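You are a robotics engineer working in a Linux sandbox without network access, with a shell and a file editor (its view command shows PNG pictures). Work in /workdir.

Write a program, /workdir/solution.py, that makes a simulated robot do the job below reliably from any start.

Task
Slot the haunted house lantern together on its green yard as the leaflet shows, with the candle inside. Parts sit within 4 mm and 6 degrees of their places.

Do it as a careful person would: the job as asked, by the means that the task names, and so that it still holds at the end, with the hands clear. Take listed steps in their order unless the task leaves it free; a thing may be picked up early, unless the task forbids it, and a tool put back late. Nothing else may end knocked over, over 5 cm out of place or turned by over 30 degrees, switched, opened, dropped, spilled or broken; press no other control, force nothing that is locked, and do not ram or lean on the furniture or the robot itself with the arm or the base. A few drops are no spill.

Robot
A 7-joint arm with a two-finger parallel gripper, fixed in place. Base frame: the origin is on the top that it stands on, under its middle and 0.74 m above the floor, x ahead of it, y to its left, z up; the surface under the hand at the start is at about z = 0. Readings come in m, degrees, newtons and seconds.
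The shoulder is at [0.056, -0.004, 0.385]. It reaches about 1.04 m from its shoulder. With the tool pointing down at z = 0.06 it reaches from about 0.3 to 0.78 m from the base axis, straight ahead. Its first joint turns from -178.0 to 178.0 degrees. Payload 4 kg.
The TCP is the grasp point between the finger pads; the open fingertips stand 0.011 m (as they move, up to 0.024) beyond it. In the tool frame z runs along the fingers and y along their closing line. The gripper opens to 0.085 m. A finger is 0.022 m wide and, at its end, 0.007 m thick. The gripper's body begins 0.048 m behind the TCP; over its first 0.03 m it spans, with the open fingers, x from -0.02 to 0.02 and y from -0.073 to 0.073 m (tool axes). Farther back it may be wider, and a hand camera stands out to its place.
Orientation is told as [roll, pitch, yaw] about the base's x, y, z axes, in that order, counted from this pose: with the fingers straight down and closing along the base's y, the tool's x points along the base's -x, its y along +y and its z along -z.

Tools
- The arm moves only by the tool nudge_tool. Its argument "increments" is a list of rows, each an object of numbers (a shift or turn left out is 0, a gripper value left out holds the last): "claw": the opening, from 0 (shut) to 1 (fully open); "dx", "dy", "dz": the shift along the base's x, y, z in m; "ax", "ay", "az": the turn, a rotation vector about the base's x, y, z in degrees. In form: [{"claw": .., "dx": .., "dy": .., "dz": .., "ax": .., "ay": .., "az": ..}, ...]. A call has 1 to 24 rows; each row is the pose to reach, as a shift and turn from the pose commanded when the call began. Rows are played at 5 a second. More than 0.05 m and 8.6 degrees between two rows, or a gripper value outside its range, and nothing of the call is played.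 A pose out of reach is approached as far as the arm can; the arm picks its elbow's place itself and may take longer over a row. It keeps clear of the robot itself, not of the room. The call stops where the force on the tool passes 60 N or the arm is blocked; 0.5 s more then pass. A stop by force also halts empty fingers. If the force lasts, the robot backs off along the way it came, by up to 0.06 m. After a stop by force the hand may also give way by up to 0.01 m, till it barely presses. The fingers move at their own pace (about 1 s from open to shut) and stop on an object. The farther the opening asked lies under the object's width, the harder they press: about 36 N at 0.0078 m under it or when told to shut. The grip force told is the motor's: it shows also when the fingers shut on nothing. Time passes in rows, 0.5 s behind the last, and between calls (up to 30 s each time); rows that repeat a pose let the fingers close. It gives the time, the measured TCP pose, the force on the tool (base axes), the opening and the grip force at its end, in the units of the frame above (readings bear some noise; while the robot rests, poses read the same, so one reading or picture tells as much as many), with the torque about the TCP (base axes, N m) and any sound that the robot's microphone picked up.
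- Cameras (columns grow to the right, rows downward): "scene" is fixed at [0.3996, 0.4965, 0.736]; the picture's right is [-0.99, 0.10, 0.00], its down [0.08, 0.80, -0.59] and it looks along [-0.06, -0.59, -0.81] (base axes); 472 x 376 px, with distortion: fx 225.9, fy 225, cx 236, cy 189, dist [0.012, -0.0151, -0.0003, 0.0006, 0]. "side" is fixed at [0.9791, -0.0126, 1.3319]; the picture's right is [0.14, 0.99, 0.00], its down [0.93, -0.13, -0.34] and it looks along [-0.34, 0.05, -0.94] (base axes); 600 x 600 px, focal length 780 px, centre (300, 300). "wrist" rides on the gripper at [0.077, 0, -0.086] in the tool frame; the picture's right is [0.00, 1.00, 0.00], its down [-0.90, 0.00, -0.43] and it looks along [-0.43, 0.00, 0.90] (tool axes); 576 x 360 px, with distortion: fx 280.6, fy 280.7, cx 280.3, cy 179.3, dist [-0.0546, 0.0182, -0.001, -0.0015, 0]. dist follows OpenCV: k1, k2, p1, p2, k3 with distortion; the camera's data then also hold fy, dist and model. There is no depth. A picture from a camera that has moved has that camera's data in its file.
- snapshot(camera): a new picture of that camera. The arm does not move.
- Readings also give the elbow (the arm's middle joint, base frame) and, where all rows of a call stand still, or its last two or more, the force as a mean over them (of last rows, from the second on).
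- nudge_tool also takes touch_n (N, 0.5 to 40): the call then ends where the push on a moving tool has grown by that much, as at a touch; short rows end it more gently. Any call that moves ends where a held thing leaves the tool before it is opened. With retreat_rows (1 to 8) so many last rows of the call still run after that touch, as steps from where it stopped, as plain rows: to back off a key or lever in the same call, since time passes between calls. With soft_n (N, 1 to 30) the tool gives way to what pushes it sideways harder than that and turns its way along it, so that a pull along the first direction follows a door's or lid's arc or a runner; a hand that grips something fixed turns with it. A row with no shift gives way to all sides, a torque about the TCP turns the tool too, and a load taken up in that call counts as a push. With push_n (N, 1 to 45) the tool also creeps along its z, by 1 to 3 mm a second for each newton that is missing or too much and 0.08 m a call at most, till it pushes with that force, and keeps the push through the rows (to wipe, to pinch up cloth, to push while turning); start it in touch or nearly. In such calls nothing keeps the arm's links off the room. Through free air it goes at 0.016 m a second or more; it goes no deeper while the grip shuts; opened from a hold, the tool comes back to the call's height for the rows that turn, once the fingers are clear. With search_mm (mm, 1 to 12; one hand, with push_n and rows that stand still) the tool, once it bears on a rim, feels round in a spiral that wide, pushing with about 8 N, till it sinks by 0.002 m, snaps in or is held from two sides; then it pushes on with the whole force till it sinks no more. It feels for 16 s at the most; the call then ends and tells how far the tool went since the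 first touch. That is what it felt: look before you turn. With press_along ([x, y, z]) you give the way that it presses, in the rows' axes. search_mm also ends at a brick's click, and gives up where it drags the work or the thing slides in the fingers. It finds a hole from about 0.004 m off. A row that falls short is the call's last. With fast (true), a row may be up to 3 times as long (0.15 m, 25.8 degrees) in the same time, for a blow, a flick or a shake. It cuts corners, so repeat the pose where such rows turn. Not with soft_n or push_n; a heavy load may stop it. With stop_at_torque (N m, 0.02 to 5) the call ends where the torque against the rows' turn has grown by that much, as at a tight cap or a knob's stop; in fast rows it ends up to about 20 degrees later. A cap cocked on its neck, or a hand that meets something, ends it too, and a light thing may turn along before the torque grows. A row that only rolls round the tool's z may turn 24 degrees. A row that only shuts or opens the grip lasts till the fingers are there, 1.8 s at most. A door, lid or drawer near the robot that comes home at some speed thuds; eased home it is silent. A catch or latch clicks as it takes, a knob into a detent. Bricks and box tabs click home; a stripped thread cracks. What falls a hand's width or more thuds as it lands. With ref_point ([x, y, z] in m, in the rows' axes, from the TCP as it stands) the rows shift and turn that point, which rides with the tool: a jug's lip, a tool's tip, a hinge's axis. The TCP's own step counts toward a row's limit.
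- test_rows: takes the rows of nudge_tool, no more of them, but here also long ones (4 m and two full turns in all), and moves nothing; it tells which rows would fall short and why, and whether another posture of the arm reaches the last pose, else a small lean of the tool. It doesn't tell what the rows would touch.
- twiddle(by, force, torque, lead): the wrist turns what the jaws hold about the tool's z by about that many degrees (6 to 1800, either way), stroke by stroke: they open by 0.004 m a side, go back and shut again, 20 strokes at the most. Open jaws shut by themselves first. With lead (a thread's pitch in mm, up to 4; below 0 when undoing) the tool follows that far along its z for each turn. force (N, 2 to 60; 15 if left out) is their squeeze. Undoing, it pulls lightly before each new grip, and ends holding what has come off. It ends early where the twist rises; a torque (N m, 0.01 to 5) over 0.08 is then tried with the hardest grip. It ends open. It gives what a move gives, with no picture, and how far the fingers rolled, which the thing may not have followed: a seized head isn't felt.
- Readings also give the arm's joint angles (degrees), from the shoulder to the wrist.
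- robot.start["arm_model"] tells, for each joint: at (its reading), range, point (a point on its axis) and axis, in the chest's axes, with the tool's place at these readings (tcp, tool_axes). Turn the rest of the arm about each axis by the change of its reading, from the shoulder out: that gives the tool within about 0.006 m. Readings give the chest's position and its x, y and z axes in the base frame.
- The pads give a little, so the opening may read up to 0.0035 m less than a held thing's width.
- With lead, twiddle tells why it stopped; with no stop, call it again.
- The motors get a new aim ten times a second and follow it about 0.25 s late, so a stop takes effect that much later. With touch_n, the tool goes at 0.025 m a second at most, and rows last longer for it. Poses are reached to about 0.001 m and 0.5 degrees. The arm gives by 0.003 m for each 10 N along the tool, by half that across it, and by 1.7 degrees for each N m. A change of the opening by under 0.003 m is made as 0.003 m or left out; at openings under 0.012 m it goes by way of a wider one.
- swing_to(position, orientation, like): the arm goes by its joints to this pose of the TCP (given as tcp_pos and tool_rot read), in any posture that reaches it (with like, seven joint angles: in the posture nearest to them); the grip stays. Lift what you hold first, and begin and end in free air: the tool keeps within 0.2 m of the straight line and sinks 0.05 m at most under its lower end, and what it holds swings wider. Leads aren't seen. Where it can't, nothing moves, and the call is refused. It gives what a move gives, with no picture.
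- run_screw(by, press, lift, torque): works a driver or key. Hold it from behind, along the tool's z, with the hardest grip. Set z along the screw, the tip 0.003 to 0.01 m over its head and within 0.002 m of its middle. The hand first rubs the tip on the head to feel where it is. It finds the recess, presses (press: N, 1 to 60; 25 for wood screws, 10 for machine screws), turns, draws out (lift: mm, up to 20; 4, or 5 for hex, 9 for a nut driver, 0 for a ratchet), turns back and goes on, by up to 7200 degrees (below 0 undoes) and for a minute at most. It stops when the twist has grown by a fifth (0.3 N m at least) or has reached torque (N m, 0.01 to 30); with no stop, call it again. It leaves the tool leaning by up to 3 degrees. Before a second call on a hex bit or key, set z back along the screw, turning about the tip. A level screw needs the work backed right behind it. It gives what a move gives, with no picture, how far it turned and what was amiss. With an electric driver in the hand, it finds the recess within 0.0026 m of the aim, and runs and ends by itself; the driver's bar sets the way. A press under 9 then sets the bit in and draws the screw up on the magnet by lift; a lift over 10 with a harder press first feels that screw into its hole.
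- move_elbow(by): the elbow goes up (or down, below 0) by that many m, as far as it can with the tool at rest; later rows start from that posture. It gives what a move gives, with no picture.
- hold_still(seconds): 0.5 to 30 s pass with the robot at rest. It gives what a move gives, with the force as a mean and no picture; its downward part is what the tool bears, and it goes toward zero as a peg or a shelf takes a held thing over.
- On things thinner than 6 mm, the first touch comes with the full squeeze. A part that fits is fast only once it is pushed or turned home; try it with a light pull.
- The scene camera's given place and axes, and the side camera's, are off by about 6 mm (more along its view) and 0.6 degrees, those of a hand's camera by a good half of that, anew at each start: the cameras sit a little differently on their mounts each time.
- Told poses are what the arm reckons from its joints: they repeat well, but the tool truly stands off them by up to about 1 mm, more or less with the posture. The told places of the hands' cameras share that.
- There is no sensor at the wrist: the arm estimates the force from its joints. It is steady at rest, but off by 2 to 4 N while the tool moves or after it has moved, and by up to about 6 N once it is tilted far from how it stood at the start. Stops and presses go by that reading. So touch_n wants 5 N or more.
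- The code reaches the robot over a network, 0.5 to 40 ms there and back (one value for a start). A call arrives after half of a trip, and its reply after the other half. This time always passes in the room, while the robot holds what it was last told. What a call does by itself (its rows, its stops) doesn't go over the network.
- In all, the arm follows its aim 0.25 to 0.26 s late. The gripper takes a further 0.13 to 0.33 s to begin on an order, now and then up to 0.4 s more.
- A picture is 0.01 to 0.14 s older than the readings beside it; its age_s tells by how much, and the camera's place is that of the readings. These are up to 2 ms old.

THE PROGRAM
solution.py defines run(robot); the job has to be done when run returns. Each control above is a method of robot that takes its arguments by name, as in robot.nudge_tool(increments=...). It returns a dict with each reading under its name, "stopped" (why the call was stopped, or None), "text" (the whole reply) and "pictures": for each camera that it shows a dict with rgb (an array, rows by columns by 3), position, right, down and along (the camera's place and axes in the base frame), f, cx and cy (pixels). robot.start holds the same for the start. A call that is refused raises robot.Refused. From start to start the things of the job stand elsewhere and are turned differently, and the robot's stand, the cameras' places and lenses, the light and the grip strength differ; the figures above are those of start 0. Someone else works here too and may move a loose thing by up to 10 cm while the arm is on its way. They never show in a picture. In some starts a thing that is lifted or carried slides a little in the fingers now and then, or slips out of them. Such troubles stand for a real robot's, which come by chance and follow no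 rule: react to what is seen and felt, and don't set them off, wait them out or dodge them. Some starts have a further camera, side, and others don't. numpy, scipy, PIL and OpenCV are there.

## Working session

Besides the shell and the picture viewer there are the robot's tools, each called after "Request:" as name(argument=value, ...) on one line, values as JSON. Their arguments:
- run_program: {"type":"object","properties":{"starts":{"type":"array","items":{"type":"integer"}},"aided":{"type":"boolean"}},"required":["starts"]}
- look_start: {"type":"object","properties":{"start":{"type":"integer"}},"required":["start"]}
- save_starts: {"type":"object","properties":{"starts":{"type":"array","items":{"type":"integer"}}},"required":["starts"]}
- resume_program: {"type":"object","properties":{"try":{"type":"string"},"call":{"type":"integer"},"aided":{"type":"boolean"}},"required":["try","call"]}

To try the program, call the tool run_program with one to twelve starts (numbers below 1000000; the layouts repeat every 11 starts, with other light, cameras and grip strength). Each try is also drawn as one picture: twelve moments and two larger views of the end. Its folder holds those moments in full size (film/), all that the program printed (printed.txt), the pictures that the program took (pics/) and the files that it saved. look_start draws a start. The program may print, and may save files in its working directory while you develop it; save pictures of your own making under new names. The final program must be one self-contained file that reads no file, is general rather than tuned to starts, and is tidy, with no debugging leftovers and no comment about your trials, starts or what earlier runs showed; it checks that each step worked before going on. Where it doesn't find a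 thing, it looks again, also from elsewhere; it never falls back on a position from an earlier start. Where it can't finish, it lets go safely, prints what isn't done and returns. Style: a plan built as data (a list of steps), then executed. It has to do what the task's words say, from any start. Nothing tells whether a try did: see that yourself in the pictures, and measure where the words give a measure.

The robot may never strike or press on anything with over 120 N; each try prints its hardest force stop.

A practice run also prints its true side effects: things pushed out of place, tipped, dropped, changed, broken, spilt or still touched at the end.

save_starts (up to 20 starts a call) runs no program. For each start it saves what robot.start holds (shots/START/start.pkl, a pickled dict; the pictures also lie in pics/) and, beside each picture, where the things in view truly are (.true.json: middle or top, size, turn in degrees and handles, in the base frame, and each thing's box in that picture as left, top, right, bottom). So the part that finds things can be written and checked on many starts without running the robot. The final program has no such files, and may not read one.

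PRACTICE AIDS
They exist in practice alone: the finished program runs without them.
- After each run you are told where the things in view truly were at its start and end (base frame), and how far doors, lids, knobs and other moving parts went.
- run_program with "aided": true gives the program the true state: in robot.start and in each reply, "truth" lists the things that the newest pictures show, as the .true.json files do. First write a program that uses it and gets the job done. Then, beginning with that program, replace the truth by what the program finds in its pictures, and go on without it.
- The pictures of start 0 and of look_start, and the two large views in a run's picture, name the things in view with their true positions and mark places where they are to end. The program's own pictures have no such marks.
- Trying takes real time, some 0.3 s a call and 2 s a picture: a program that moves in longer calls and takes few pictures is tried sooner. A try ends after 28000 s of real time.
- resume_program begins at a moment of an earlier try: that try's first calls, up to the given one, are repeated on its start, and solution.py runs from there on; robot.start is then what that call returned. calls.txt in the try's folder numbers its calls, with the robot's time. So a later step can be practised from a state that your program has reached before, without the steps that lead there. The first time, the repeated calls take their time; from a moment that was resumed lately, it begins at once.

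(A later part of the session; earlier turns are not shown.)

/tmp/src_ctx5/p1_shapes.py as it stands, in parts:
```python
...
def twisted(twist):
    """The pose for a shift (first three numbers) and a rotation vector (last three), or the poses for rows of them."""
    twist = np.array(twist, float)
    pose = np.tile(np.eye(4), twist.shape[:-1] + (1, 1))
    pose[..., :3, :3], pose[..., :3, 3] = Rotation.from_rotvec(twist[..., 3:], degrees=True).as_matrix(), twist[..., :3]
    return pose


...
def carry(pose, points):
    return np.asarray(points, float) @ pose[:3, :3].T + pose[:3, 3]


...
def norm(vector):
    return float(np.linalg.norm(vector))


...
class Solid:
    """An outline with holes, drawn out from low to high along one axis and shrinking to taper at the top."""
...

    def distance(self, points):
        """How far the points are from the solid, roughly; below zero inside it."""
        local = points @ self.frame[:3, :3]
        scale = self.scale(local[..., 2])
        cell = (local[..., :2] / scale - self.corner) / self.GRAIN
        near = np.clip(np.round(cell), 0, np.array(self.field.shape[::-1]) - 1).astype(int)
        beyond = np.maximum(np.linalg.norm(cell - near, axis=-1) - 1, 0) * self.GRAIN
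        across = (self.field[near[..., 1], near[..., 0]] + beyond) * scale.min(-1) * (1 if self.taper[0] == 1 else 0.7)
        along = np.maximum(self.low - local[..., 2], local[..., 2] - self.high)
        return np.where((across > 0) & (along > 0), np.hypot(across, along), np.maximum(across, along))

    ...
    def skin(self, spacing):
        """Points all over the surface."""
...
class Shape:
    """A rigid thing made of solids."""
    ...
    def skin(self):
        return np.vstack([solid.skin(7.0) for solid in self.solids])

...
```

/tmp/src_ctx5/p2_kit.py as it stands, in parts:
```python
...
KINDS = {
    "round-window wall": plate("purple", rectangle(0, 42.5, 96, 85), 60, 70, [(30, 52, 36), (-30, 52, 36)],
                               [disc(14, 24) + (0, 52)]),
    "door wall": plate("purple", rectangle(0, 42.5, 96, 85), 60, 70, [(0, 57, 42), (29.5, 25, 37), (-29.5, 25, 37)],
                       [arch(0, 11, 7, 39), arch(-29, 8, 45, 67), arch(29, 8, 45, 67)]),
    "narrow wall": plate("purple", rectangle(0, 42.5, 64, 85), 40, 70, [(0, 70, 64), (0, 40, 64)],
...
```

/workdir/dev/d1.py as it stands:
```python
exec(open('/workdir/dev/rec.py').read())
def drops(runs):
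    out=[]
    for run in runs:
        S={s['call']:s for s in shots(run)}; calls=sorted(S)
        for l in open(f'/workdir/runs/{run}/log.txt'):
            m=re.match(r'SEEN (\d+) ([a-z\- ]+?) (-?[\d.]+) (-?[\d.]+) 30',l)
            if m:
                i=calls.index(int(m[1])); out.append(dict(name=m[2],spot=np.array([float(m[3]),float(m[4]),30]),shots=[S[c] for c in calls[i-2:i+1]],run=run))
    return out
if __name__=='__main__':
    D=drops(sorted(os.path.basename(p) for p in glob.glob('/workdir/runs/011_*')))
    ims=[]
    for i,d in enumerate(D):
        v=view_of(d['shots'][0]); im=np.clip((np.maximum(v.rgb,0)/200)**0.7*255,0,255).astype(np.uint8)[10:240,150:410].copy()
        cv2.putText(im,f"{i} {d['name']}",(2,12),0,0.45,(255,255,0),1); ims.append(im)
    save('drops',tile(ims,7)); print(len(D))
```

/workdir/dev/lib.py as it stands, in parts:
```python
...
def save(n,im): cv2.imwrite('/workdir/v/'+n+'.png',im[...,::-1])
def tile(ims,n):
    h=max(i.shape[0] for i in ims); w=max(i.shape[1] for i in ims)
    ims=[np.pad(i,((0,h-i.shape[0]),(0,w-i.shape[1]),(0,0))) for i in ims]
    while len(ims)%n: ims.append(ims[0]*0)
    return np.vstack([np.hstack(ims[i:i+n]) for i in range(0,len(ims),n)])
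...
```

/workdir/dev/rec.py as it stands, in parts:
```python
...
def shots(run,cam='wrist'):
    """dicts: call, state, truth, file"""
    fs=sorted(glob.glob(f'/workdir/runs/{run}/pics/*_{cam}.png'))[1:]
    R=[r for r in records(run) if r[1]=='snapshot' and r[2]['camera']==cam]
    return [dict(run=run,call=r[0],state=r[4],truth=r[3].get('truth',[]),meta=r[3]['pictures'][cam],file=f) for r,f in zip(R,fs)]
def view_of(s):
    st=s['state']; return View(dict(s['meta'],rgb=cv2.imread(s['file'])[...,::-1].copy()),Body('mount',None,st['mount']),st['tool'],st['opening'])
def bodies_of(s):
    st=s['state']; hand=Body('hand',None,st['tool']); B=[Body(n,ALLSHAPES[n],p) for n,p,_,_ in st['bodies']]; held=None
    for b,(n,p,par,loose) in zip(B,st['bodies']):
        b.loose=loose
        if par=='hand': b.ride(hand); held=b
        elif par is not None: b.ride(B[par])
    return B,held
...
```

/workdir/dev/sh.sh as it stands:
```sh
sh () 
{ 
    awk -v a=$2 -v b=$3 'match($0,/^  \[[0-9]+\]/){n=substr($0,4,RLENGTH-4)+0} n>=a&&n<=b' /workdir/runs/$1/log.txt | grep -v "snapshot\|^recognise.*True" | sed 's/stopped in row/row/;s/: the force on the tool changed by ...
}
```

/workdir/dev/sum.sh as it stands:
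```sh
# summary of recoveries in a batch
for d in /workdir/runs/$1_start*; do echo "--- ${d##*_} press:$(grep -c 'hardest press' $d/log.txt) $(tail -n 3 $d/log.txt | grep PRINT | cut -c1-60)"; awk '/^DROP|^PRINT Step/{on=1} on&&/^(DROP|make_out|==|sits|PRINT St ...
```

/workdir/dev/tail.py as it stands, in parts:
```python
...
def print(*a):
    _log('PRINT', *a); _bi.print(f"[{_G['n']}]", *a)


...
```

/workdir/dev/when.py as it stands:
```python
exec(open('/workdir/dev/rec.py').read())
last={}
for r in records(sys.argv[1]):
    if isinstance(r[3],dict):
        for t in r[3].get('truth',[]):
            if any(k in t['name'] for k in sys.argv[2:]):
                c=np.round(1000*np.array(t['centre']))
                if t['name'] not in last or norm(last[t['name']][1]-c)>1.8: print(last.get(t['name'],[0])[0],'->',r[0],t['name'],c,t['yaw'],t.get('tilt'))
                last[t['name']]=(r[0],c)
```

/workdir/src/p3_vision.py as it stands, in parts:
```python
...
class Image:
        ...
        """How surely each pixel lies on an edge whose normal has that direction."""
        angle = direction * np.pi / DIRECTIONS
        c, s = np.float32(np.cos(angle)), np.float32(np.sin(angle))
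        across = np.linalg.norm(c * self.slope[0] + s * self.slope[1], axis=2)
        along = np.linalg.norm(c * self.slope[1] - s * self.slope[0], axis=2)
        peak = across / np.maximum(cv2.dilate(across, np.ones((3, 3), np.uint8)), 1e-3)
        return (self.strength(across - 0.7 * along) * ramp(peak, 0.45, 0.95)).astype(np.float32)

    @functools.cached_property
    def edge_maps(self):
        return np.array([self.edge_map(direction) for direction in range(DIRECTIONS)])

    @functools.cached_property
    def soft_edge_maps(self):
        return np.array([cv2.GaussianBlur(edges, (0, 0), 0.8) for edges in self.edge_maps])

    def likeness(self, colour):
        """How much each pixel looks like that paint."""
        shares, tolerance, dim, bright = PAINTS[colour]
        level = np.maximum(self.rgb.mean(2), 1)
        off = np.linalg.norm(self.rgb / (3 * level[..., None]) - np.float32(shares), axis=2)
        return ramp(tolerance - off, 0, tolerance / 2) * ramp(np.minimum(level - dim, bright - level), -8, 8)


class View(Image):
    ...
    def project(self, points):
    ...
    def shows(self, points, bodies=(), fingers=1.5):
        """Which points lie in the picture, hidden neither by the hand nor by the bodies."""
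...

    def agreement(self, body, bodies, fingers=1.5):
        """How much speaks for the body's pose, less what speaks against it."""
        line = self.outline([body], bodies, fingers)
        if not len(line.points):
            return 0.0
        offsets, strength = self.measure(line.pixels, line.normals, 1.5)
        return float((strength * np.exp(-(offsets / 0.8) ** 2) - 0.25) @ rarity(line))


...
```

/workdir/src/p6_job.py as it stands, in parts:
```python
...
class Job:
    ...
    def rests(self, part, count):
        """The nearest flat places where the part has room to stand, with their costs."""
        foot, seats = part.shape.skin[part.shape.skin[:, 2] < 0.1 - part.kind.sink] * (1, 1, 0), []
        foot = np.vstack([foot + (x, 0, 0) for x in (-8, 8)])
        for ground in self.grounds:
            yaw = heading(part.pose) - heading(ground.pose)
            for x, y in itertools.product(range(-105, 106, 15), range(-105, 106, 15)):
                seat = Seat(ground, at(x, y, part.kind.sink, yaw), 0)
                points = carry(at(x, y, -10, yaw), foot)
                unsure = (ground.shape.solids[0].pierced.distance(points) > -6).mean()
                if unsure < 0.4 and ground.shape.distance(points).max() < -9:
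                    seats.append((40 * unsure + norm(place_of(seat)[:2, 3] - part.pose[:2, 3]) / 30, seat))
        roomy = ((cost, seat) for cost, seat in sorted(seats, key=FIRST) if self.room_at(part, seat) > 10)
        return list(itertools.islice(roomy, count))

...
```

View /workdir/v/d6.png

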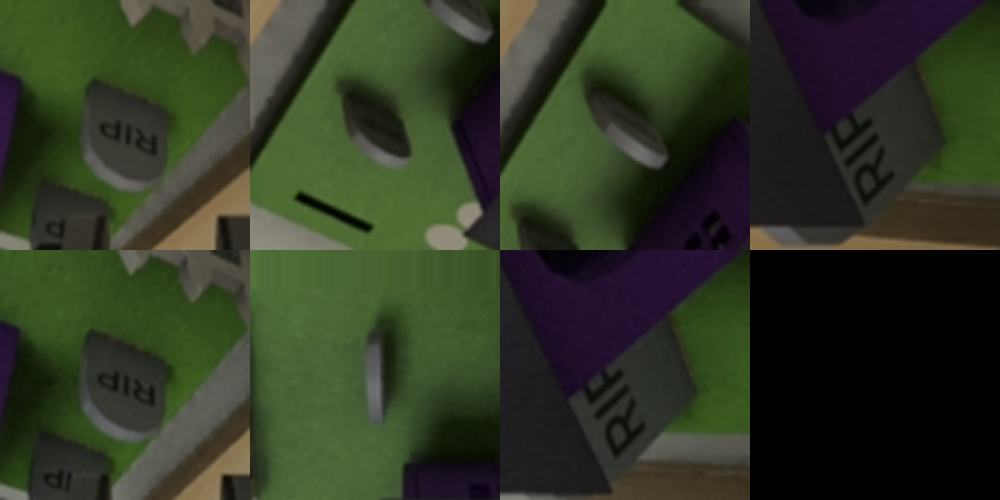

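Request:
run_program(starts=[13,15,18,1003,1005,1006], aided=true)

```text
start 13: the program ran to its end; ended at 932 s after 385 calls; force stops 0; side effects: none; picture: runs/017_start13/film.png
truly, at the start (base frame, m): lantern yard middle [0.41, 0.33, 0.011], turned 90.0 degrees; round-window wall middle [0.334, 0.12, 0.055], turned 89.0 degrees; narrow wall middle [0.331, 0.005, 0.055], turned 89.0 degrees; narrow wall middle [0.383, 0.664, 0.055], turned 83.0 degrees; door wall middle [0.398, 0.118, 0.055], turned 89.0 degrees; rooftop bat middle [0.462, 0.117, 0.035], turned 89.0 degrees; bare tree middle [0.318, 0.672, 0.069], turned 83.0 degrees; gravestone middle [0.448, 0.657, 0.036], turned 83.0 degrees; gravestone middle [0.459, 0.002, 0.036], turned 89.0 degrees; picket fence middle [0.395, 0.003, 0.034], turned 89.0 degrees; picket fence middle [0.526, 0.115, 0.034], turned 89.0 degrees; battery candle middle [0.474, 0.538, 0.05], turned 83.0 degrees; tower roof middle [0.341, 0.558, 0.06], turned 83.0 degrees; lantern parts board middle [0.429, 0.063, 0.01], turned 89.0 degrees
truly, at the end (base frame, m): lantern yard middle [0.41, 0.33, 0.011], turned 90.0 degrees; round-window wall middle [0.339, 0.33, 0.057], turned 90.0 degrees; narrow wall middle [0.376, 0.285, 0.057], turned 180.0 degrees; narrow wall middle [0.375, 0.375, 0.057], turned -180.0 degrees; door wall middle [0.411, 0.33, 0.057], turned 90.0 degrees; rooftop bat middle [0.376, 0.33, 0.194], turned 90.0 degrees; bare tree middle [0.37, 0.422, 0.071], turned -90.0 degrees; gravestone middle [0.426, 0.242, 0.038], turned 90.0 degrees; gravestone middle [0.36, 0.236, 0.038], turned 90.0 degrees; picket fence middle [0.488, 0.4, 0.036], turned 90.0 degrees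; picket fence middle [0.488, 0.26, 0.036], turned 90.0 degrees; battery candle middle [0.376, 0.33, 0.036], turned 90.0 degrees; tower roof middle [0.375, 0.33, 0.139], turned 91.0 degrees; lantern parts board middle [0.429, 0.06, 0.01], turned 89.0 degrees; lantern leaflet middle [0.083, 0.383, 0.133], turned 104.0 degrees; lantern fittings board middle [0.407, 0.602, 0.01], turned 83.0 degrees
[62] Step 3, round-window wall: the arm fell short of where it was sent.
[142] Step 5, door wall: the arm fell short of where it was sent.
[213] Step 8, tree: the arm fell short of where it was sent.
[385] The lantern is built.

start 15: the program ran to its end; ended at 1044 s after 357 calls; force stops 0; side effects: none; picture: runs/017_start15/film.png
truly, at the start (base frame, m): lantern yard middle [0.362, 0.313, 0.011], turned 86.0 degrees; round-window wall middle [0.296, 0.1, 0.055], turned 91.0 degrees; narrow wall middle [0.299, -0.015, 0.055], turned 91.0 degrees; narrow wall middle [0.383, 0.666, 0.055], turned 91.0 degrees; door wall middle [0.36, 0.101, 0.055], turned 91.0 degrees; rooftop bat middle [0.424, 0.102, 0.035], turned 91.0 degrees; bare tree middle [0.317, 0.665, 0.069], turned 91.0 degrees; gravestone middle [0.448, 0.666, 0.036], turned 91.0 degrees; gravestone middle [0.427, -0.013, 0.036], turned 91.0 degrees; picket fence middle [0.363, -0.014, 0.034], turned 91.0 degrees; picket fence middle [0.488, 0.104, 0.034], turned 91.0 degrees; battery candle middle [0.49, 0.552, 0.05], turned 91.0 degrees; tower roof middle [0.355, 0.555, 0.06], turned 91.0 degrees; lantern leaflet middle [0.09, 0.364, 0.133], turned 96.0 degrees; lantern fittings board middle [0.415, 0.606, 0.01], turned 91.0 degrees
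truly, at the end (base frame, m): lantern yard middle [0.362, 0.313, 0.011], turned 86.0 degrees; round-window wall middle [0.291, 0.317, 0.057], turned 86.0 degrees; narrow wall middle [0.324, 0.27, 0.057], turned 176.0 degrees; narrow wall middle [0.33, 0.36, 0.057], turned 176.0 degrees; door wall middle [0.363, 0.313, 0.057], turned 86.0 degrees; rooftop bat middle [0.545, 0.46, 0.003], turned -113.0 degrees; bare tree middle [0.317, 0.666, 0.069], turned 91.0 degrees; gravestone middle [0.448, 0.669, 0.036], turned 91.0 degrees; gravestone middle [0.427, -0.013, 0.036], turned 91.0 degrees; picket fence middle [0.363, -0.014, 0.034], turned 91.0 degrees; picket fence middle [0.488, 0.104, 0.034], turned 91.0 degrees; battery candle middle [0.327, 0.315, 0.036], turned 87.0 degrees; tower roof middle [0.327, 0.316, 0.139], turned 87.0 degrees; lantern fittings board middle [0.415, 0.609, 0.01], turned 92.0 degrees; lantern parts board middle [0.394, 0.047, 0.01], turned 91.0 degrees; lantern leaflet middle [0.09, 0.364, 0.133], turned 96.0 degrees
[183] Step 7, bat: the arm fell short of where it was sent.
[260] Step 7, bat: stopped in row 2: the held thing left the tool; the commanded pose is now the measured one.
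[296] Step 7, bat: the part is not in the fingers.
[330] Step 7, bat: stopped in row 4: the held thing left the tool; the commanded pose is now the measured one.
[355] Step 7, bat: the part is not in the fingers.
[357] Stopped: the bat could not be put in its place. Not in place: bat (step 7), tree (step 8), gravestone (step 9), gravestone (step 9), fence (step 10), fence (step 10).

start 18: the program ran to its end; ended at 942 s after 401 calls; force stops 0; side effects: none; picture: runs/017_start18/film.png
truly, at the start (base frame, m): lantern yard middle [0.494, 0.014, 0.011], turned 49.0 degrees; round-window wall middle [0.297, -0.091, 0.055], turned 46.0 degrees; narrow wall middle [0.217, -0.174, 0.055], turned 46.0 degrees; narrow wall middle [0.742, 0.276, 0.055], turned 48.0 degrees; door wall middle [0.343, -0.136, 0.055], turned 46.0 degrees; rooftop bat middle [0.389, -0.18, 0.035], turned 46.0 degrees; bare tree middle [0.693, 0.321, 0.069], turned 48.0 degrees; gravestone middle [0.791, 0.233, 0.036], turned 48.0 degrees; gravestone middle [0.309, -0.263, 0.036], turned 46.0 degrees; picket fence middle [0.263, -0.219, 0.034], turned 46.0 degrees; picket fence middle [0.435, -0.225, 0.034], turned 46.0 degrees; battery candle middle [0.743, 0.121, 0.05], turned 48.0 degrees; tower roof middle [0.646, 0.215, 0.06], turned 48.0 degrees; lantern parts board middle [0.329, -0.198, 0.01], turned 46.0 degrees
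truly, at the end (base frame, m): lantern yard middle [0.494, 0.014, 0.011], turned 49.0 degrees; round-window wall middle [0.44, 0.061, 0.057], turned 49.0 degrees; narrow wall middle [0.437, 0.004, 0.057], turned 138.0 degrees; narrow wall middle [0.497, 0.071, 0.057], turned 138.0 degrees; door wall middle [0.494, 0.013, 0.057], turned 48.0 degrees; rooftop bat middle [0.468, 0.038, 0.194], turned 48.0 degrees; bare tree middle [0.525, 0.109, 0.071], turned 48.0 degrees; gravestone middle [0.447, -0.062, 0.038], turned 48.0 degrees; gravestone middle [0.394, -0.024, 0.038], turned 49.0 degrees; picket fence middle [0.599, 0.015, 0.036], turned 48.0 degrees; picket fence middle [0.506, -0.09, 0.036], turned 48.0 degrees; battery candle middle [0.467, 0.037, 0.036], turned 52.0 degrees; tower roof middle [0.468, 0.038, 0.139], turned 49.0 degrees; lantern parts board middle [0.329, -0.198, 0.01], turned 46.0 degrees; lantern leaflet middle [0.284, 0.226, 0.133], turned 33.0 degrees
[101] Step 4, narrow wall: the arm fell short of where it was sent.
[175] Step 5, door wall: the arm fell short of where it was sent.
[266] Step 8, tree: the arm fell short of where it was sent.
[401] The lantern is built.

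start 1003: the program ran to its end; ended at 1302 s after 289 calls; force stops 0; side effects: none; picture: runs/017_start1003/film.png
truly, at the start (base frame, m): lantern yard middle [0.41, 0.33, 0.011], turned 90.0 degrees; round-window wall middle [0.334, 0.12, 0.055], turned 89.0 degrees; narrow wall middle [0.331, 0.005, 0.055], turned 89.0 degrees; narrow wall middle [0.383, 0.664, 0.055], turned 83.0 degrees; door wall middle [0.398, 0.118, 0.055], turned 89.0 degrees; rooftop bat middle [0.462, 0.117, 0.035], turned 89.0 degrees; bare tree middle [0.318, 0.672, 0.069], turned 83.0 degrees; gravestone middle [0.448, 0.657, 0.036], turned 83.0 degrees; gravestone middle [0.459, 0.002, 0.036], turned 89.0 degrees; picket fence middle [0.395, 0.003, 0.034], turned 89.0 degrees; picket fence middle [0.526, 0.115, 0.034], turned 89.0 degrees; battery candle middle [0.474, 0.538, 0.05], turned 83.0 degrees; tower roof middle [0.341, 0.558, 0.06], turned 83.0 degrees; lantern parts board middle [0.429, 0.063, 0.01], turned 89.0 degrees
truly, at the end (base frame, m): lantern yard middle [0.41, 0.33, 0.011], turned 90.0 degrees; round-window wall middle [0.334, 0.11, 0.063], turned 89.0 degrees; narrow wall middle [0.331, 0.005, 0.055], turned 89.0 degrees; narrow wall middle [0.383, 0.664, 0.055], turned 83.0 degrees; door wall middle [0.398, 0.118, 0.055], turned 89.0 degrees; rooftop bat middle [0.462, 0.117, 0.035], turned 89.0 degrees; bare tree middle [0.318, 0.672, 0.069], turned 83.0 degrees; gravestone middle [0.448, 0.657, 0.036], turned 83.0 degrees; gravestone middle [0.459, 0.002, 0.036], turned 89.0 degrees; picket fence middle [0.395, 0.003, 0.034], turned 89.0 degrees; picket fence middle [0.526, 0.115, 0.034], turned 89.0 degrees; battery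 candle middle [0.375, 0.33, 0.036], turned 90.0 degrees; tower roof middle [0.341, 0.558, 0.06], turned 83.0 degrees; lantern leaflet middle [-0.005, 0.357, 0.133], turned 119.0 degrees
[59] Step 3, round-window wall: the arm fell short of where it was sent.
[97] Step 3, round-window wall: stopped in row 2: the force on the tool changed by as much as was asked; the commanded pose now lies on the row's line, as far along as the tool got.
[125] Step 3, round-window wall: stopped in row 3: the force on the tool changed by as much as was asked; the commanded pose now lies on the row's line, as far along as the tool got.
[178] Step 3, round-window wall: the round-window wall is not to be seen.
[231] Step 3, round-window wall: the round-window wall is not to be seen.
[245] Step 3, round-window wall: stopped in row 5: the force on the tool changed by as much as was asked; the commanded pose now lies on the row's line, as far along as the tool got.
[258] Step 3, round-window wall: stopped in row 4: the arm was blocked; the commanded pose is now the measured one.
[288] Step 3, round-window wall: stopped in row 17: the arm was blocked (hand on something outside); the commanded pose is now the measured one.
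[289] Stopped: the round-window wall could not be put in its place. Not in place: round-window wall (step 3), narrow wall (step 4), narrow wall (step 4), door wall (step 5), roof (step 6), bat (step 7), tree (step 8), gravestone (step 9), gravestone (step 9), fence (step 10), fence (step 10).

start 1005: the program ran to its end; ended at 2263 s after 476 calls; force stops 0; side effects: none; picture: runs/017_start1005/film.png
truly, at the start (base frame, m): lantern yard middle [0.362, 0.313, 0.011], turned 86.0 degrees; round-window wall middle [0.296, 0.1, 0.055], turned 91.0 degrees; narrow wall middle [0.299, -0.015, 0.055], turned 91.0 degrees; narrow wall middle [0.383, 0.666, 0.055], turned 91.0 degrees; door wall middle [0.36, 0.101, 0.055], turned 91.0 degrees; rooftop bat middle [0.424, 0.102, 0.035], turned 91.0 degrees; bare tree middle [0.317, 0.665, 0.069], turned 91.0 degrees; gravestone middle [0.448, 0.666, 0.036], turned 91.0 degrees; gravestone middle [0.427, -0.013, 0.036], turned 91.0 degrees; picket fence middle [0.363, -0.014, 0.034], turned 91.0 degrees; picket fence middle [0.488, 0.104, 0.034], turned 91.0 degrees; battery candle middle [0.49, 0.552, 0.05], turned 91.0 degrees; tower roof middle [0.355, 0.555, 0.06], turned 91.0 degrees; lantern parts board middle [0.394, 0.047, 0.01], turned 91.0 degrees
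truly, at the end (base frame, m): lantern yard middle [0.362, 0.313, 0.011], turned 86.0 degrees; round-window wall middle [0.291, 0.318, 0.057], turned 86.0 degrees; narrow wall middle [0.324, 0.271, 0.057], turned 176.0 degrees; narrow wall middle [0.329, 0.36, 0.057], turned 176.0 degrees; door wall middle [0.358, 0.103, 0.062], turned 92.0 degrees; rooftop bat middle [0.424, 0.102, 0.035], turned 91.0 degrees; bare tree middle [0.317, 0.665, 0.069], turned 91.0 degrees; gravestone middle [0.448, 0.666, 0.036], turned 91.0 degrees; gravestone middle [0.427, -0.013, 0.036], turned 91.0 degrees; picket fence middle [0.363, -0.014, 0.034], turned 91.0 degrees; picket fence middle [0.488, 0.104, 0.034], turned 91.0 degrees; battery candle middle [0.327, 0.315, 0.036], turned 41.0 degrees; tower roof middle [0.355, 0.555, 0.06], turned 91.0 degrees; lantern parts board middle [0.394, 0.047, 0.01], turned 91.0 degrees
[120] Step 5, door wall: the arm fell short of where it was sent.
[173] Step 5, door wall: the door wall is not to be seen.
[223] Step 5, door wall: the door wall is not to be seen.
[273] Step 5, door wall: the door wall is not to be seen.
[323] Step 5, door wall: the door wall is not to be seen.
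[374] Step 5, door wall: the door wall is not to be seen.
[424] Step 5, door wall: the door wall is not to be seen.
[475] Step 5, door wall: the door wall is not to be seen.
[476] Stopped: the door wall could not be put in its place. Not in place: door wall (step 5), roof (step 6), bat (step 7), tree (step 8), gravestone (step 9), gravestone (step 9), fence (step 10), fence (step 10).

start 1006: the program ran to its end; ended at 1040 s after 417 calls; force stops 0; side effects: none; picture: runs/017_start1006/film.png
truly, at the start (base frame, m): lantern yard middle [0.523, 0.014, 0.011], turned 45.0 degrees; round-window wall middle [0.315, -0.085, 0.055], turned 43.0 degrees; narrow wall middle [0.231, -0.163, 0.055], turned 43.0 degrees; narrow wall middle [0.733, 0.268, 0.055], turned 50.0 degrees; door wall middle [0.359, -0.132, 0.055], turned 43.0 degrees; rooftop bat middle [0.402, -0.179, 0.035], turned 43.0 degrees; bare tree middle [0.683, 0.311, 0.069], turned 50.0 degrees; gravestone middle [0.783, 0.227, 0.036], turned 50.0 degrees; gravestone middle [0.318, -0.257, 0.036], turned 43.0 degrees; picket fence middle [0.275, -0.21, 0.034], turned 43.0 degrees; picket fence middle [0.446, -0.226, 0.034], turned 43.0 degrees; battery candle middle [0.741, 0.113, 0.05], turned 50.0 degrees; tower roof middle [0.64, 0.203, 0.06], turned 50.0 degrees; lantern leaflet middle [0.277, 0.22, 0.133], turned 39.0 degrees; lantern fittings board middle [0.719, 0.203, 0.01], turned 50.0 degrees
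truly, at the end (base frame, m): lantern yard middle [0.523, 0.014, 0.011], turned 45.0 degrees; round-window wall middle [0.473, 0.065, 0.057], turned 45.0 degrees; narrow wall middle [0.467, 0.007, 0.057], turned 135.0 degrees; narrow wall middle [0.531, 0.071, 0.057], turned 135.0 degrees; door wall middle [0.524, 0.013, 0.057], turned 45.0 degrees; rooftop bat middle [0.499, 0.039, 0.194], turned 45.0 degrees; bare tree middle [0.56, 0.108, 0.071], turned -135.0 degrees; gravestone middle [0.472, -0.059, 0.038], turned 45.0 degrees; gravestone middle [0.421, -0.017, 0.038], turned 45.0 degrees; picket fence middle [0.628, 0.009, 0.036], turned 45.0 degrees; picket fence middle [0.529, -0.09, 0.036], turned -135.0 degrees; battery candle middle [0.499, 0.039, 0.036], turned 45.0 degrees; tower roof middle [0.499, 0.039, 0.139], turned 46.0 degrees; lantern fittings board middle [0.719, 0.203, 0.01], turned 50.0 degrees; lantern leaflet middle [0.277, 0.22, 0.133], turned 39.0 degrees; lantern parts board middle [0.341, -0.193, 0.01], turned 43.0 degrees
[163] Step 7, bat: the arm fell short of where it was sent.
[250] Step 9, gravestone: the arm fell short of where it was sent.
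[290] Step 10, fence: the arm fell short of where it was sent.
[333] Step 10, fence: stopped in row 16: the held thing left the tool; the commanded pose is now the measured one.
[417] The lantern is built.
```

```bash
cd /workdir; bash dev/sum.sh 017 | cut -c1-700; source dev/sh.sh; sh 017_start1003 56 99 175; cd dev; python3 when.py 017_start1003 leaflet 2>&1 | tail
```

```text
--- start1003 press:0 PRINT Step 3, round-window wall: stopped in row 17: the arm 
PRINT Stopped: the round-window wall could not be put in its

   round-window wall 1 9;False [0.21 0.09 0.14]  [7.2 0.7 4.9] tilt 58/88 ;False [0.32 0.16 0.25]  [ -9.8 -61.5 -41.4] tilt 58/12 ;False [0.01 0.53 0.56]  [-277.1 -38.2 -46.6] tilt 58/38 ;True [0.62 0.68 0.55]  [276.6 98.6 -35.7] tilt 58/27 ;grip w=6.0 seat yard True ;PRINT Step 3, round-window wall: stopped in row 2: the force on the tool changed by as much as was a;False [0.34 0.5 0.63]  [347.2 150.6 -67.3] tilt 58/33 ;False [0.18 0.1 0.12]  [-237.9 -165.5 -65.4] tilt 58/23 ;True [0.59 0.73 0.59]  [449.4 155.4 -65. ] tilt 58/30 ;grip w=6.0 seat yard True ;PRINT Step 3, round-window wall: sto

--- start1005 press:0 PRINT Step 5, door wall: the door wall is not to be seen.
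PRINT Stopped: the door wall could not be put in its place. 

   door wall 1 11;False [0.39 0.23 0.13]  [-2.5 1.9 -7.9] tilt 27/5 ;False [0.13 0.18 0.27]  [ 97.2 -187. 224.5] tilt 27/45 ;False [0.12 0.25 0.29]  [-208.5 25.2 -193.1] tilt 27/44 ;False [0.56 0.38 0.36]  [145.4 143. -69. ] tilt 27/29 ;False [0.32 0.25 0.34]  [ 7. 4.7 -8.7] tilt 27/26 ;False [0.3 0.46 0.23]  [ 3.1 -0.9 -9.4] tilt 27/13 ;PRINT Step 5, door wall: the door wall is not to be seen.;False [0.12 0.35 0.28]  [-21.4 -5.2 2. ] tilt 27/9 ;False [0.27 0.14 0.2 ]  [-46.9 -35.1 -23.4] tilt 27/29 ;False [0.23 0.14 0.31]  [ 96.3 6.6 -154. ] tilt 27/95 ;False [0.33 0.42 0.45]  [270.7 150.5 -3

--- start1006 press:0 PRINT The lantern is built.

   bat 1 16;True [0.55 0.53 0.72]  [-0.2 -0.7 -0.4] tilt 0/0 ;grip w=6.0 seat roof True ;held w=6.0 seat yard False ;settled bat [-0. 0.1 4.7 0. -2.5 0. ];sits True;grip w=6.0 seat yard True ;sits True;
   gravestone 2 21;True [0.54 0.57 0.78]  [ 1. -0.6 -0.9] tilt 0/1 ;grip w=6.0 seat yard True ;sits True;
   fence 2 8;True [0.74 0.29 0.88]  [ 0.7 -1.4 1.5] tilt 90/90 ;grip w=78 seat parts board False ;sits False;grip w=78 seat yard True ;PRINT Step 10, fence: stopped in row 16: the held thing left the tool; the commanded pose is now the;True [0.83 0.63 0.76]  [-0.4 -1.2 -0.7] tilt 90/88 ;grip w=78 seat parts board False ;sits False;grip w=78 seat yard True ;sits True;

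--- start13 press:0 PRINT The lantern is built.

   round-window wall 1 9;held w=6.0 seat parts board False ;True [1. 0.47 0.92]  [-0.1 0.2 0.6] tilt 0/0 ;grip w=6.0 seat yard True ;sits True;
   door wall 4 11;True [0.97 0.74 0.88]  [-0.1 -0.4 -0.5] tilt 3/3 ;grip w=6.0 seat yard True ;sits True;
   tree 14 32;True [0.87 0.84 0.86]  [0.1 0.3 0.1] tilt 89/89 ;grip w=58 seat fittings board False ;sits False;grip w=58 seat fittings board False ;sits True;grip w=6.0 seat yard True ;held w=6.0 seat yard False ;settled tree [ 0.3 0.4 0.9 0. -0.7 0. ];sits True;grip w=6.0 seat yard True ;sits True;

--- start15 press:0 PRINT Stopped: the bat could not be put in its place. Not in

   bat 11 16;False [0.18 0.17 0. ]  [ 110.9 -93.7 -376.2] tilt 90/85 ;False [0. 0.18 0.06]  [182.9 128.1 115.8] tilt 90/120 ;False [0.05 0.28 0.45]  [ 97.2 -79.2 -292.6] tilt 90/87 ;False [0.33 0.33 0.42]  [-150.9 -44.7 -386.5] tilt 90/67 ;False [0.04 0. 0.15]  [ -34.8 299.5 -122.3] tilt 90/91 ;True [0.77 0.78 0.7 ]  [-0.1 0.5 -0.4] tilt 90/91 ;grip w=72 seat fittings board False ;sits False;grip w=72 seat roof True ;PRINT Step 7, bat: stopped in row 2: the held thing left the tool; the commanded pose is now the mea;True [0.83 0.78 0.77]  [-0. 1.5 -0.4] tilt 90/95 ;grip w=72 seat fittings boar

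--- start18 press:0 PRINT The lantern is built.

   narrow wall 14 20;True [0.74 0.84 0.88]  [ 0.3 -0.2 -0. ] tilt 90/89 ;grip w=64 seat yard False ;sits False;grip w=64 seat parts board False ;sits True;grip w=6.0 seat yard True ;sits True;
   door wall 5 11;True [0.81 0.75 0.78]  [-0.3 0.3 0.2] tilt 90/90 ;grip w=37 seat fittings board False ;sits False;grip w=37 seat yard True ;sits True;
   tree 3 34;True [0.65 0.88 0.8 ]  [-0.5 0.5 -0.4] tilt 101/102 ;grip w=16 seat fittings board False ;sits True;grip w=6.0 seat yard True ;sits True;

 [56] nudge 5 t=116 p=[333.7 120.1 118. ] r=[-0.1, 0.0, -91.4] w=6.0 q=[-11 46 -49 133 71 35 -6] 
 [57] nudge 4 t=118 p=[335.5 211.1 138.4] r=[0.0, 0.0, -90.9] w=26.0 q=[ 1 47 -54 124 61 43 -8] 
 [58] nudge 2 t=118 p=[335.8 210.6 138.5] r=[0.1, 0.1, -90.9] w=26.0 q=[ 0 47 -54 124 61 43 -8] 
 [59] nudge 1 t=120 p=[335.8 210.6 138.5] r=[0.0, 0.1, -90.9] w=0.0 q=[ 0 47 -54 124 61 43 -8] 
DROP round-window wall 1 9
PRINT Step 3, round-window wall: the arm fell short of where it was sent.
 [60] nudge 1 t=121 p=[335.7 210.6 138.4] r=[0.0, 0.1, -90.9] w=34.1 q=[ 0 47 -54 124 61 43 -8] 
 [61] nudge 5 {'touch_n': 15} t=124 p=[335.4 210.4 178.8] r=[0.1, 0.1, -90.9] w=34.1 q=[ -3 43 -60 122 53 47 -2] 
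 [62] nudge 9 t=126 p=[337.9 316.2 292.2] r=[-0.1, -20.3, -90.9] w=34.1 q=[ 26 46 -56 84 40 91 2] 
 [64] nudge 18 t=130 p=[275.3 212.6 307.3] r=[0.2, -10.0, -0.9] w=34.1 q=[ -11 43 -103 124 54 78 66] 
 [66] nudge 20 t=135 p=[356.5 180.6 299.7] r=[0.0, -15.7, -114.2] w=34.1 q=[ -1 36 -61 101 33 80 -4] 
 [67] nudge 19 t=140 p=[425.9 154.3 292.3] r=[0.0, -20.1, 149.2] w=34.1 q=[-13 35 -39 93 5 71 -57] 
make_out round-window wall False [334.2 150.1 69.1 69. 67.6 -70.9] [0.21 0.09 0.14] TRUE-est [7.2 0.7 4.9] yaw 0.2 tilt 58/88 
 [69] nudge 7 t=172 p=[596.4 154.1 291.7] r=[0.0, -20.1, 149.3] w=34.1 q=[ -3 55 -33 50 11 93 -52] 
 [71] nudge 20 t=176 p=[516.5 260. 306.4] r=[0.0, -11.1, -102.1] w=34.1 q=[ 11 49 -51 68 40 90 20] 
 [72] nudge 3 t=177 p=[508.2 271.1 307.6] r=[0.2, -9.8, -91.0] w=34.1 q=[ 11 48 -54 71 42 87 27] 
 [74] nudge 17 t=181 p=[445. 212.7 307.8] r=[-0.1, -10.2, -1.0] w=34.1 q=[-15 45 -83 104 57 74 96] 
make_out round-window wall False [392.9 97.8 80.5 11.2 -6.4 -91.3] [0.32 0.16 0.25] TRUE-est [ -9.8 -61.5 -41.4] yaw 1.0 tilt 58/12 
 [76] nudge 8 t=214 p=[326.6 374. 306.8] r=[-0.2, -10.2, -1.1] w=34.1 q=[ 18 44 -74 97 54 77 75] 
 [78] nudge 20 t=218 p=[380.9 327.9 300.5] r=[0.0, -14.6, -115.4] w=34.1 q=[ 24 44 -46 77 30 87 -7] 
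 [79] nudge 20 t=223 p=[433.2 282.5 293.3] r=[0.0, -19.5, 130.3] w=34.1 q=[ 9 33 -25 89 -6 63 -77] 
 [80] nudge 4 t=224 p=[438.3 278.5 292.8] r=[0.0, -19.8, 119.2] w=34.1 q=[ 8 31 -23 93 -10 59 -84] 
 [82] nudge 20 t=229 p=[422.8 410. 306.9] r=[-0.1, -10.9, -132.2] w=34.1 q=[ 33 50 -38 56 26 92 -17] 
 [83] nudge 3 t=230 p=[421.4 423.3 307.5] r=[0.0, -10.2, -120.9] w=34.1 q=[ 35 51 -40 55 29 92 -8] 
make_out round-window wall False [229.8 369.8 69.2 20.8 38.2 100.9] [0.01 0.53 0.56] TRUE-est [-277.1 -38.2 -46.6] yaw -14.0 tilt 58/38 
 [85] nudge 8 t=262 p=[254. 400.7 292.6] r=[0.1, -20.0, -120.9] w=34.1 q=[ 41 46 -43 74 23 90 -25] 
 [87] nudge 20 t=267 p=[148.3 320.7 314.4] r=[0.2, -11.2, -12.2] w=34.1 q=[ 29 32 -80 113 43 73 41] 
 [88] nudge 4 t=268 p=[137.2 312.3 314. ] r=[-0.1, -10.0, -0.9] w=34.1 q=[ 26 33 -86 116 44 73 48] 
 [90] nudge 20 t=273 p=[187.5 269.3 314.5] r=[-0.1, -14.4, -109.5] w=34.1 q=[ 26 25 -54 107 18 74 -17] 
 [91] nudge 20 t=278 p=[240.4 222.5 294.7] r=[0.1, -19.2, 136.3] w=34.1 q=[ 6 11 -29 123 -17 53 -67] 
 [92] nudge 5 t=279 p=[248.8 216. 292.2] r=[-0.2, -20.0, 119.0] w=34.1 q=[ 3 8 -26 128 -23 48 -74] 
make_out round-window wall True [180.4 354.9 11.4 21.9 -19.1 -73.8] [0.62 0.68 0.55] TRUE-est [276.6 98.6 -35.7] yaw -16.1 tilt 58/27 
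find round-window wall [180.36 354.88 11.44 -20.43 -23.47 102.53] TRUE-est [-276.6 -98.6 -35.7] yaw -16.1 tilt 58/27 
== round-window wall grip [ 0. -0. 75. 0. -0. 180.] w=6.0 seat yard [ 0. 71. 0. -0.] final=True 
 [94] nudge 1 t=310 p=[248.7 216.1 292.2] r=[-0.2, -20.0, 119.1] w=34.1 q=[ 3 8 -26 128 -23 48 -74] 
 [95] nudge 20 t=314 p=[163. 300.7 191.4] r=[18.0, -7.8, -131.7] w=34.1 q=[ 56 38 -37 113 35 60 -65] 
 [96] nudge 11 t=317 p=[120. 343.2 191.9] r=[26.6, -1.6, -75.4] w=34.1 q=[ 74 35 -41 127 66 55 -60] 
 [97] nudge 13 {'touch_n': 12} t=318 p=[120.8 343.6 189.8] r=[26.5, -1.4, -75.4] w=34.1 q=[ 74 36 -40 127 67 54 -60] STOP row 2 touch
PRINT Step 3, round-window wall: row 2 touch
 [98] nudge 5 {'touch_n': 15} t=320 p=[120.3 342.6 229.7] r=[27.1, -1.6, -75.4] w=34.1 q=[ 71 30 -44 125 60 58 -52] 
 [99] nudge 8 t=323 p=[137.7 454.7 292.4] r=[0.3, -20.2, -74.6] w=34.1 q=[ 62 49 -49 72 35 95 -4] 
0 -> 7 lantern leaflet [ 83. 383. 133.] 104.0 0
95 -> 96 lantern leaflet [ 55. 364. 133.] 99.0 0
123 -> 124 lantern leaflet [ 36. 367. 133.] 105.0 0
124 -> 125 lantern leaflet [ 33. 367. 133.] 106.0 0
242 -> 243 lantern leaflet [ 28. 363. 133.] 108.0 0
243 -> 244 lantern leaflet [ 16. 356. 133.] 113.0 0
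244 -> 245 lantern leaflet [  9. 357. 133.] 115.0 0
256 -> 257 lantern leaflet [  6. 357. 133.] 116.0 0
257 -> 258 lantern leaflet [ -5. 357. 133.] 119.0 0
```

```bash
cd /workdir/dev; export OMP_NUM_THREADS=1 OPENBLAS_NUM_THREADS=1; python3 - <<'E'
exec(open('/workdir/dev/rec.py').read())
ims=[]
for run,a,name in (('017_start1003',60,'round-window wall'),('017_start1005',120,'door wall')):
    S=[s for s in shots(run) if s['call']>a][:3]
    print([s['call'] for s in S],[t for t in S[0]['truth'] if t['name']==name])
    ims+=[cv2.resize(cv2.imread(s['file'])[...,::-1][20:260,130:430],None,fx=2,fy=2,interpolation=cv2.INTER_CUBIC) for s in S]
save('d6',tile(ims,3))
E
cat d2.py drops.py | head -60
```

```text
[63, 65, 68] [{'name': 'round-window wall', 'centre': [0.334, 0.11, 0.063], 'size': [0.096, 0.006, 0.1], 'yaw': 89.0, 'tilt': 58, 'foot_top_z': [-0.004, 0.13]}]
[124, 127, 129] [{'name': 'door wall', 'centre': [0.358, 0.103, 0.062], 'size': [0.096, 0.006, 0.1], 'yaw': 92.0, 'tilt': 27, 'foot_top_z': [-0.005, 0.128]}]
exec(open('/workdir/dev/d1.py').read().split("if __name__")[0])
import multiprocessing as mp
D=drops(sorted(os.path.basename(p) for p in glob.glob('/workdir/runs/011_*')))
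def one(i):
    d=D[i]; V=[view_of(s) for s in d['shots']]; B,_=bodies_of(d['shots'][0])
    part=min([b for b in B if b.name==d['name']],key=lambda b:norm(b.pose[:2,3]-d['spot'][:2])+abs(b.pose[2,3]-80))
    room=Room.__new__(Room); room.bodies=B; t0=time.time()
    ok=room.make_out(V,part,d['spot']); t=true_of(d['shots'][-1],part)
    print(i,d['name'],ok,(1000*np.array(t['centre'])-part.middle).round(1),'tilt',t['tilt'],round(np.degrees(np.arccos(part.pose[2,2]))),np.round([room.backing(v,part) for v in V],2),round(time.time()-t0),flush=True)
if __name__=='__main__':
    with mp.Pool(2) as p: p.map(one,[int(a) for a in sys.argv[1:]] or range(len(D)),1)


def _run(robot):
    job = Job(robot); arm, room = job.arm, job.room
    job.survey()
    rng = np.random.default_rng(int(abs(job.yard.pose[0, 3]) * 1000))
    steps = [PLAN[i] for i in rng.permutation(12)[:6]]
    for step in steps:
        part = job.part_for(step)
        try:
            seats = job.final_seats(step._replace(onto='yard'), part)
            seat = job.fetch(part, seats)
            lift = room.skyline().lift(carry(place_of(seat), part.shape.skin))
            goal = raised(place_of(seat) @ inv(part.local), lift)
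            f = rng.choice([0.0, 0.1, 0.2, 0.5, 1.0])
            way = arm.reach.way(arm.aim, goal)
            goal = way[int(round(f * (len(way) - 1)))]
            goal = raised(goal, max(room.skyline().lift(carry(goal, room.load())), 0))
            room.travel(goal)
            arm.grip(min(part.grip.width + 10, 85))
            part.ride(None); room.held = None
            arm.glide(raised(arm.aim, 50))
            _log('DROP', part.name, f, part.middle)
            spot = np.r_[part.middle[:2], 30]
            part.pose = at(*spot[:2], 80)
            for k in range(3):
                room.look_at(spot, 330, yaw=heading(arm.tool) + 120 * (k > 0))
            _log('SEEN', _G['n'], part.name, *spot.round(1), _true(part))
        except Trouble as e:
            print(e)
            job.back_off(part)
            if room.held:
                arm.grip(60); part.ride(None); room.held = None
        job.parts.remove(part); room.bodies.remove(part)
```

View /workdir/v/d6.png

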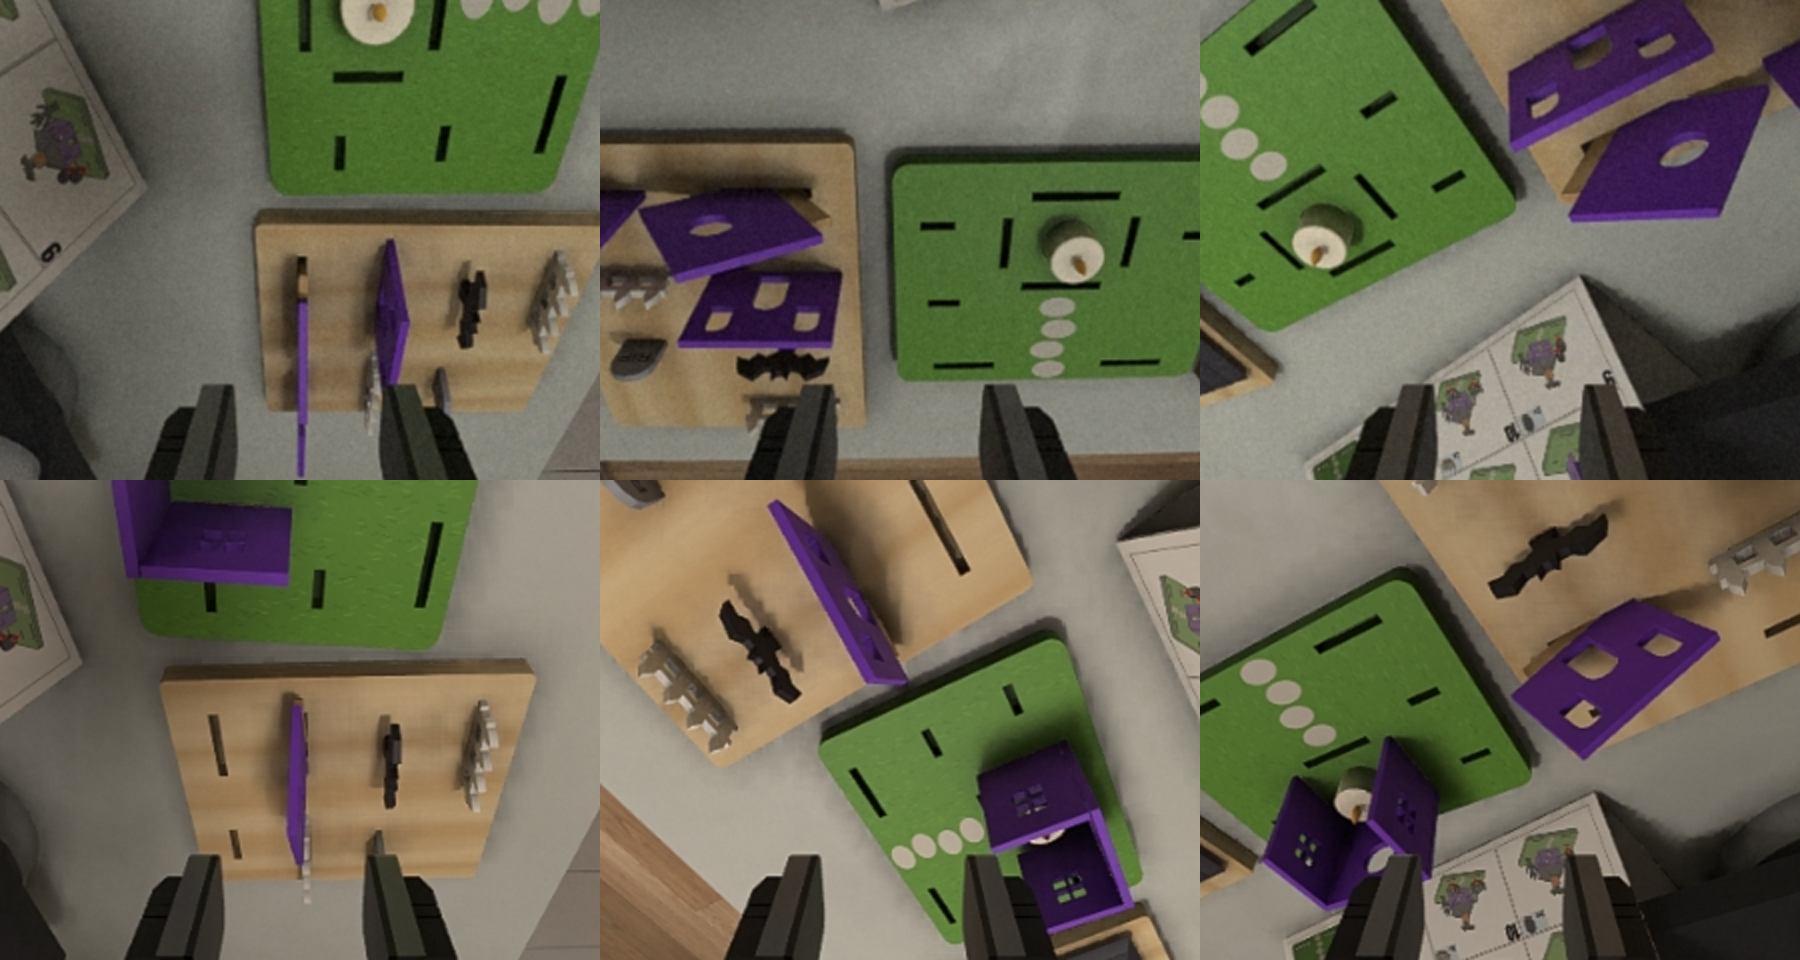

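```bash
cd /workdir; python3 - <<'E'
def sub(f,a,b):
    s=open(f).read(); assert s.count(a)==1,(f,a,s.count(a)); open(f,'w').write(s.replace(a,b))
f='src/p1_shapes.py'
sub(f,'''    @functools.cached_property
    def pierced(self):
        """The solid with its marks cut out."""
        return Solid(self.colour, self.loops[0], self.low, self.high, self.marks)

''','')
sub(f,'''    def distance(self, points):
        return np.min([solid.distance''','''    @functools.cached_property
    def pierced(self):
        """The shape with its marks cut out."""
        return Shape([Solid(solid.colour, solid.loops[0], solid.low, solid.high, solid.marks) if solid.marks else solid
                      for solid in self.solids])

    def distance(self, points):
        return np.min([solid.distance''')
sub('src/p6_job.py','ground.shape.solids[0].pierced.distance','ground.shape.pierced.distance')
sub('src/p3_vision.py','''    def agreement(self, body,''','''    def coating(self, body, bodies):
        """For each point that the picture should show of the body's main solid, how well its colour fits."""
        solid = body.shape.solids[0]
        points = carry(body.pose, solid.skin(7.0))
        pixels = self.project(points[self.shows(points, bodies)]).round().astype(int)
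        return self.likeness(solid.colour)[pixels[:, 1], pixels[:, 0]]

    def agreement(self, body,''')
E
cd dev; export OMP_NUM_THREADS=1 OPENBLAS_NUM_THREADS=1; cat > mo.py <<'E'
exec(open('/workdir/dev/d3.py').read().split("if __name__")[0])
def cases(pats):
    out=[]
    for d in sorted(sum((glob.glob(f'/workdir/runs/{p}') for p in pats),[])):
        run=os.path.basename(d); calls=[]
        for l in open(d+'/log.txt'):
            m=re.match(r'  \[(\d+)\] snapshot wrist',l)
            if m: calls.append(int(m[1]))
            m=re.match(r'make_out (.*) (True|False) \[(.*?)\] \[(.*?)\] TRUE-est \[(.*?)\].*tilt (\d+)/(\d+)',l)
            if m: out.append(dict(run=run,calls=calls[-3:],name=m[1],ok=m[2]=='True',pose=twisted(np.array(m[3].split(),float)),back=np.array(m[4].split(),float),err=norm(np.array(m[5].split(),float)),tilt=(int(m[6]),int(m[7]))))
    return out
@functools.lru_cache(2)
def S_of(run): return {s['call']:s for s in shots(run)}
def setup(c):
    S=S_of(c['run']); B,_=bodies_of(S[c['calls'][-1]]); part=[b for b in B if b.name==c['name'] and b.parent is None][0]
    return [view_of(S[k]) for k in c['calls']],B,part
if __name__=='__main__':
    rows=[]
    for c in cases(['012*','013*','014*','017*']):
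        if c['back'].mean()<0.42 and c['err']>3: continue
        V,B,part=setup(c); part.pose=c['pose']
        rows.append((c['err']<3,c['name'],round(float(np.concatenate([v.coating(part,B) for v in V]).mean()),2),round(c['back'].mean(),2)))
    for ok in (True,False):
        for n in KINDS: print(ok,n,sorted((r[2],float(r[3])) for r in rows if r[0]==ok and r[1]==n)[::1 if ok else -1][:9])
E
python3 mo.py
```

```text
True round-window wall [(0.79, 0.8), (0.79, 0.85)]
True door wall [(0.58, 0.9), (0.61, 0.86), (0.64, 0.32), (0.65, 0.27), (0.72, 0.87), (0.77, 0.78)]
True narrow wall [(0.66, 0.73), (0.67, 0.71), (0.73, 0.83), (0.74, 0.93), (0.76, 0.63), (0.76, 0.71), (0.77, 0.65), (0.77, 0.84), (0.77, 0.89)]
True bat [(0.49, 0.88), (0.5, 0.84), (0.52, 0.6), (0.52, 0.75), (0.55, 0.67), (0.61, 0.75), (0.61, 0.79), (0.65, 0.79), (0.68, 0.79)]
True tree [(0.36, 0.85), (0.43, 0.67), (0.45, 0.85), (0.51, 0.77), (0.54, 0.73), (0.55, 0.85), (0.56, 0.84), (0.58, 0.84), (0.61, 0.89)]
True gravestone [(0.39, 0.76), (0.57, 0.9), (0.6, 0.73), (0.61, 0.62), (0.62, 0.67), (0.64, 0.63), (0.65, 0.65), (0.68, 0.73), (0.69, 0.68)]
True fence [(0.58, 0.82), (0.61, 0.74), (0.68, 0.74), (0.76, 0.69), (0.78, 0.75), (0.78, 0.77), (0.78, 0.8), (0.81, 0.77), (0.86, 0.74)]
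True candle [(0.15, 0.82), (0.17, 0.9), (0.39, 0.85), (0.58, 0.76)]
True roof [(nan, 0.67), (nan, 0.72), (0.4, 0.8), (nan, 0.77), (nan, 0.7)]
False round-window wall [(0.03, 0.49), (0.03, 0.45), (0.0, 0.64), (0.0, 0.62), (0.0, 0.62), (0.0, 0.59), (0.0, 0.45), (0.0, 0.43)]
False door wall [(0.64, 0.46), (0.0, 0.43), (0.0, 0.43)]
False narrow wall [(0.74, 0.5), (0.0, 0.44)]
False bat []
False tree []
False gravestone []
False fence []
False candle []
False roof []/workdir/dev/mo.py:22: RuntimeWarning: Mean of empty slice.
  rows.append((c['err']<3,c['name'],round(float(np.concatenate([v.coating(part,B) for v in V]).mean()),2),round(c['back'].mean(),2)))
numpy/_core/_methods.py:144: RuntimeWarning: invalid value encountered in divide
  ret = ret.dtype.type(ret / rcount)
```

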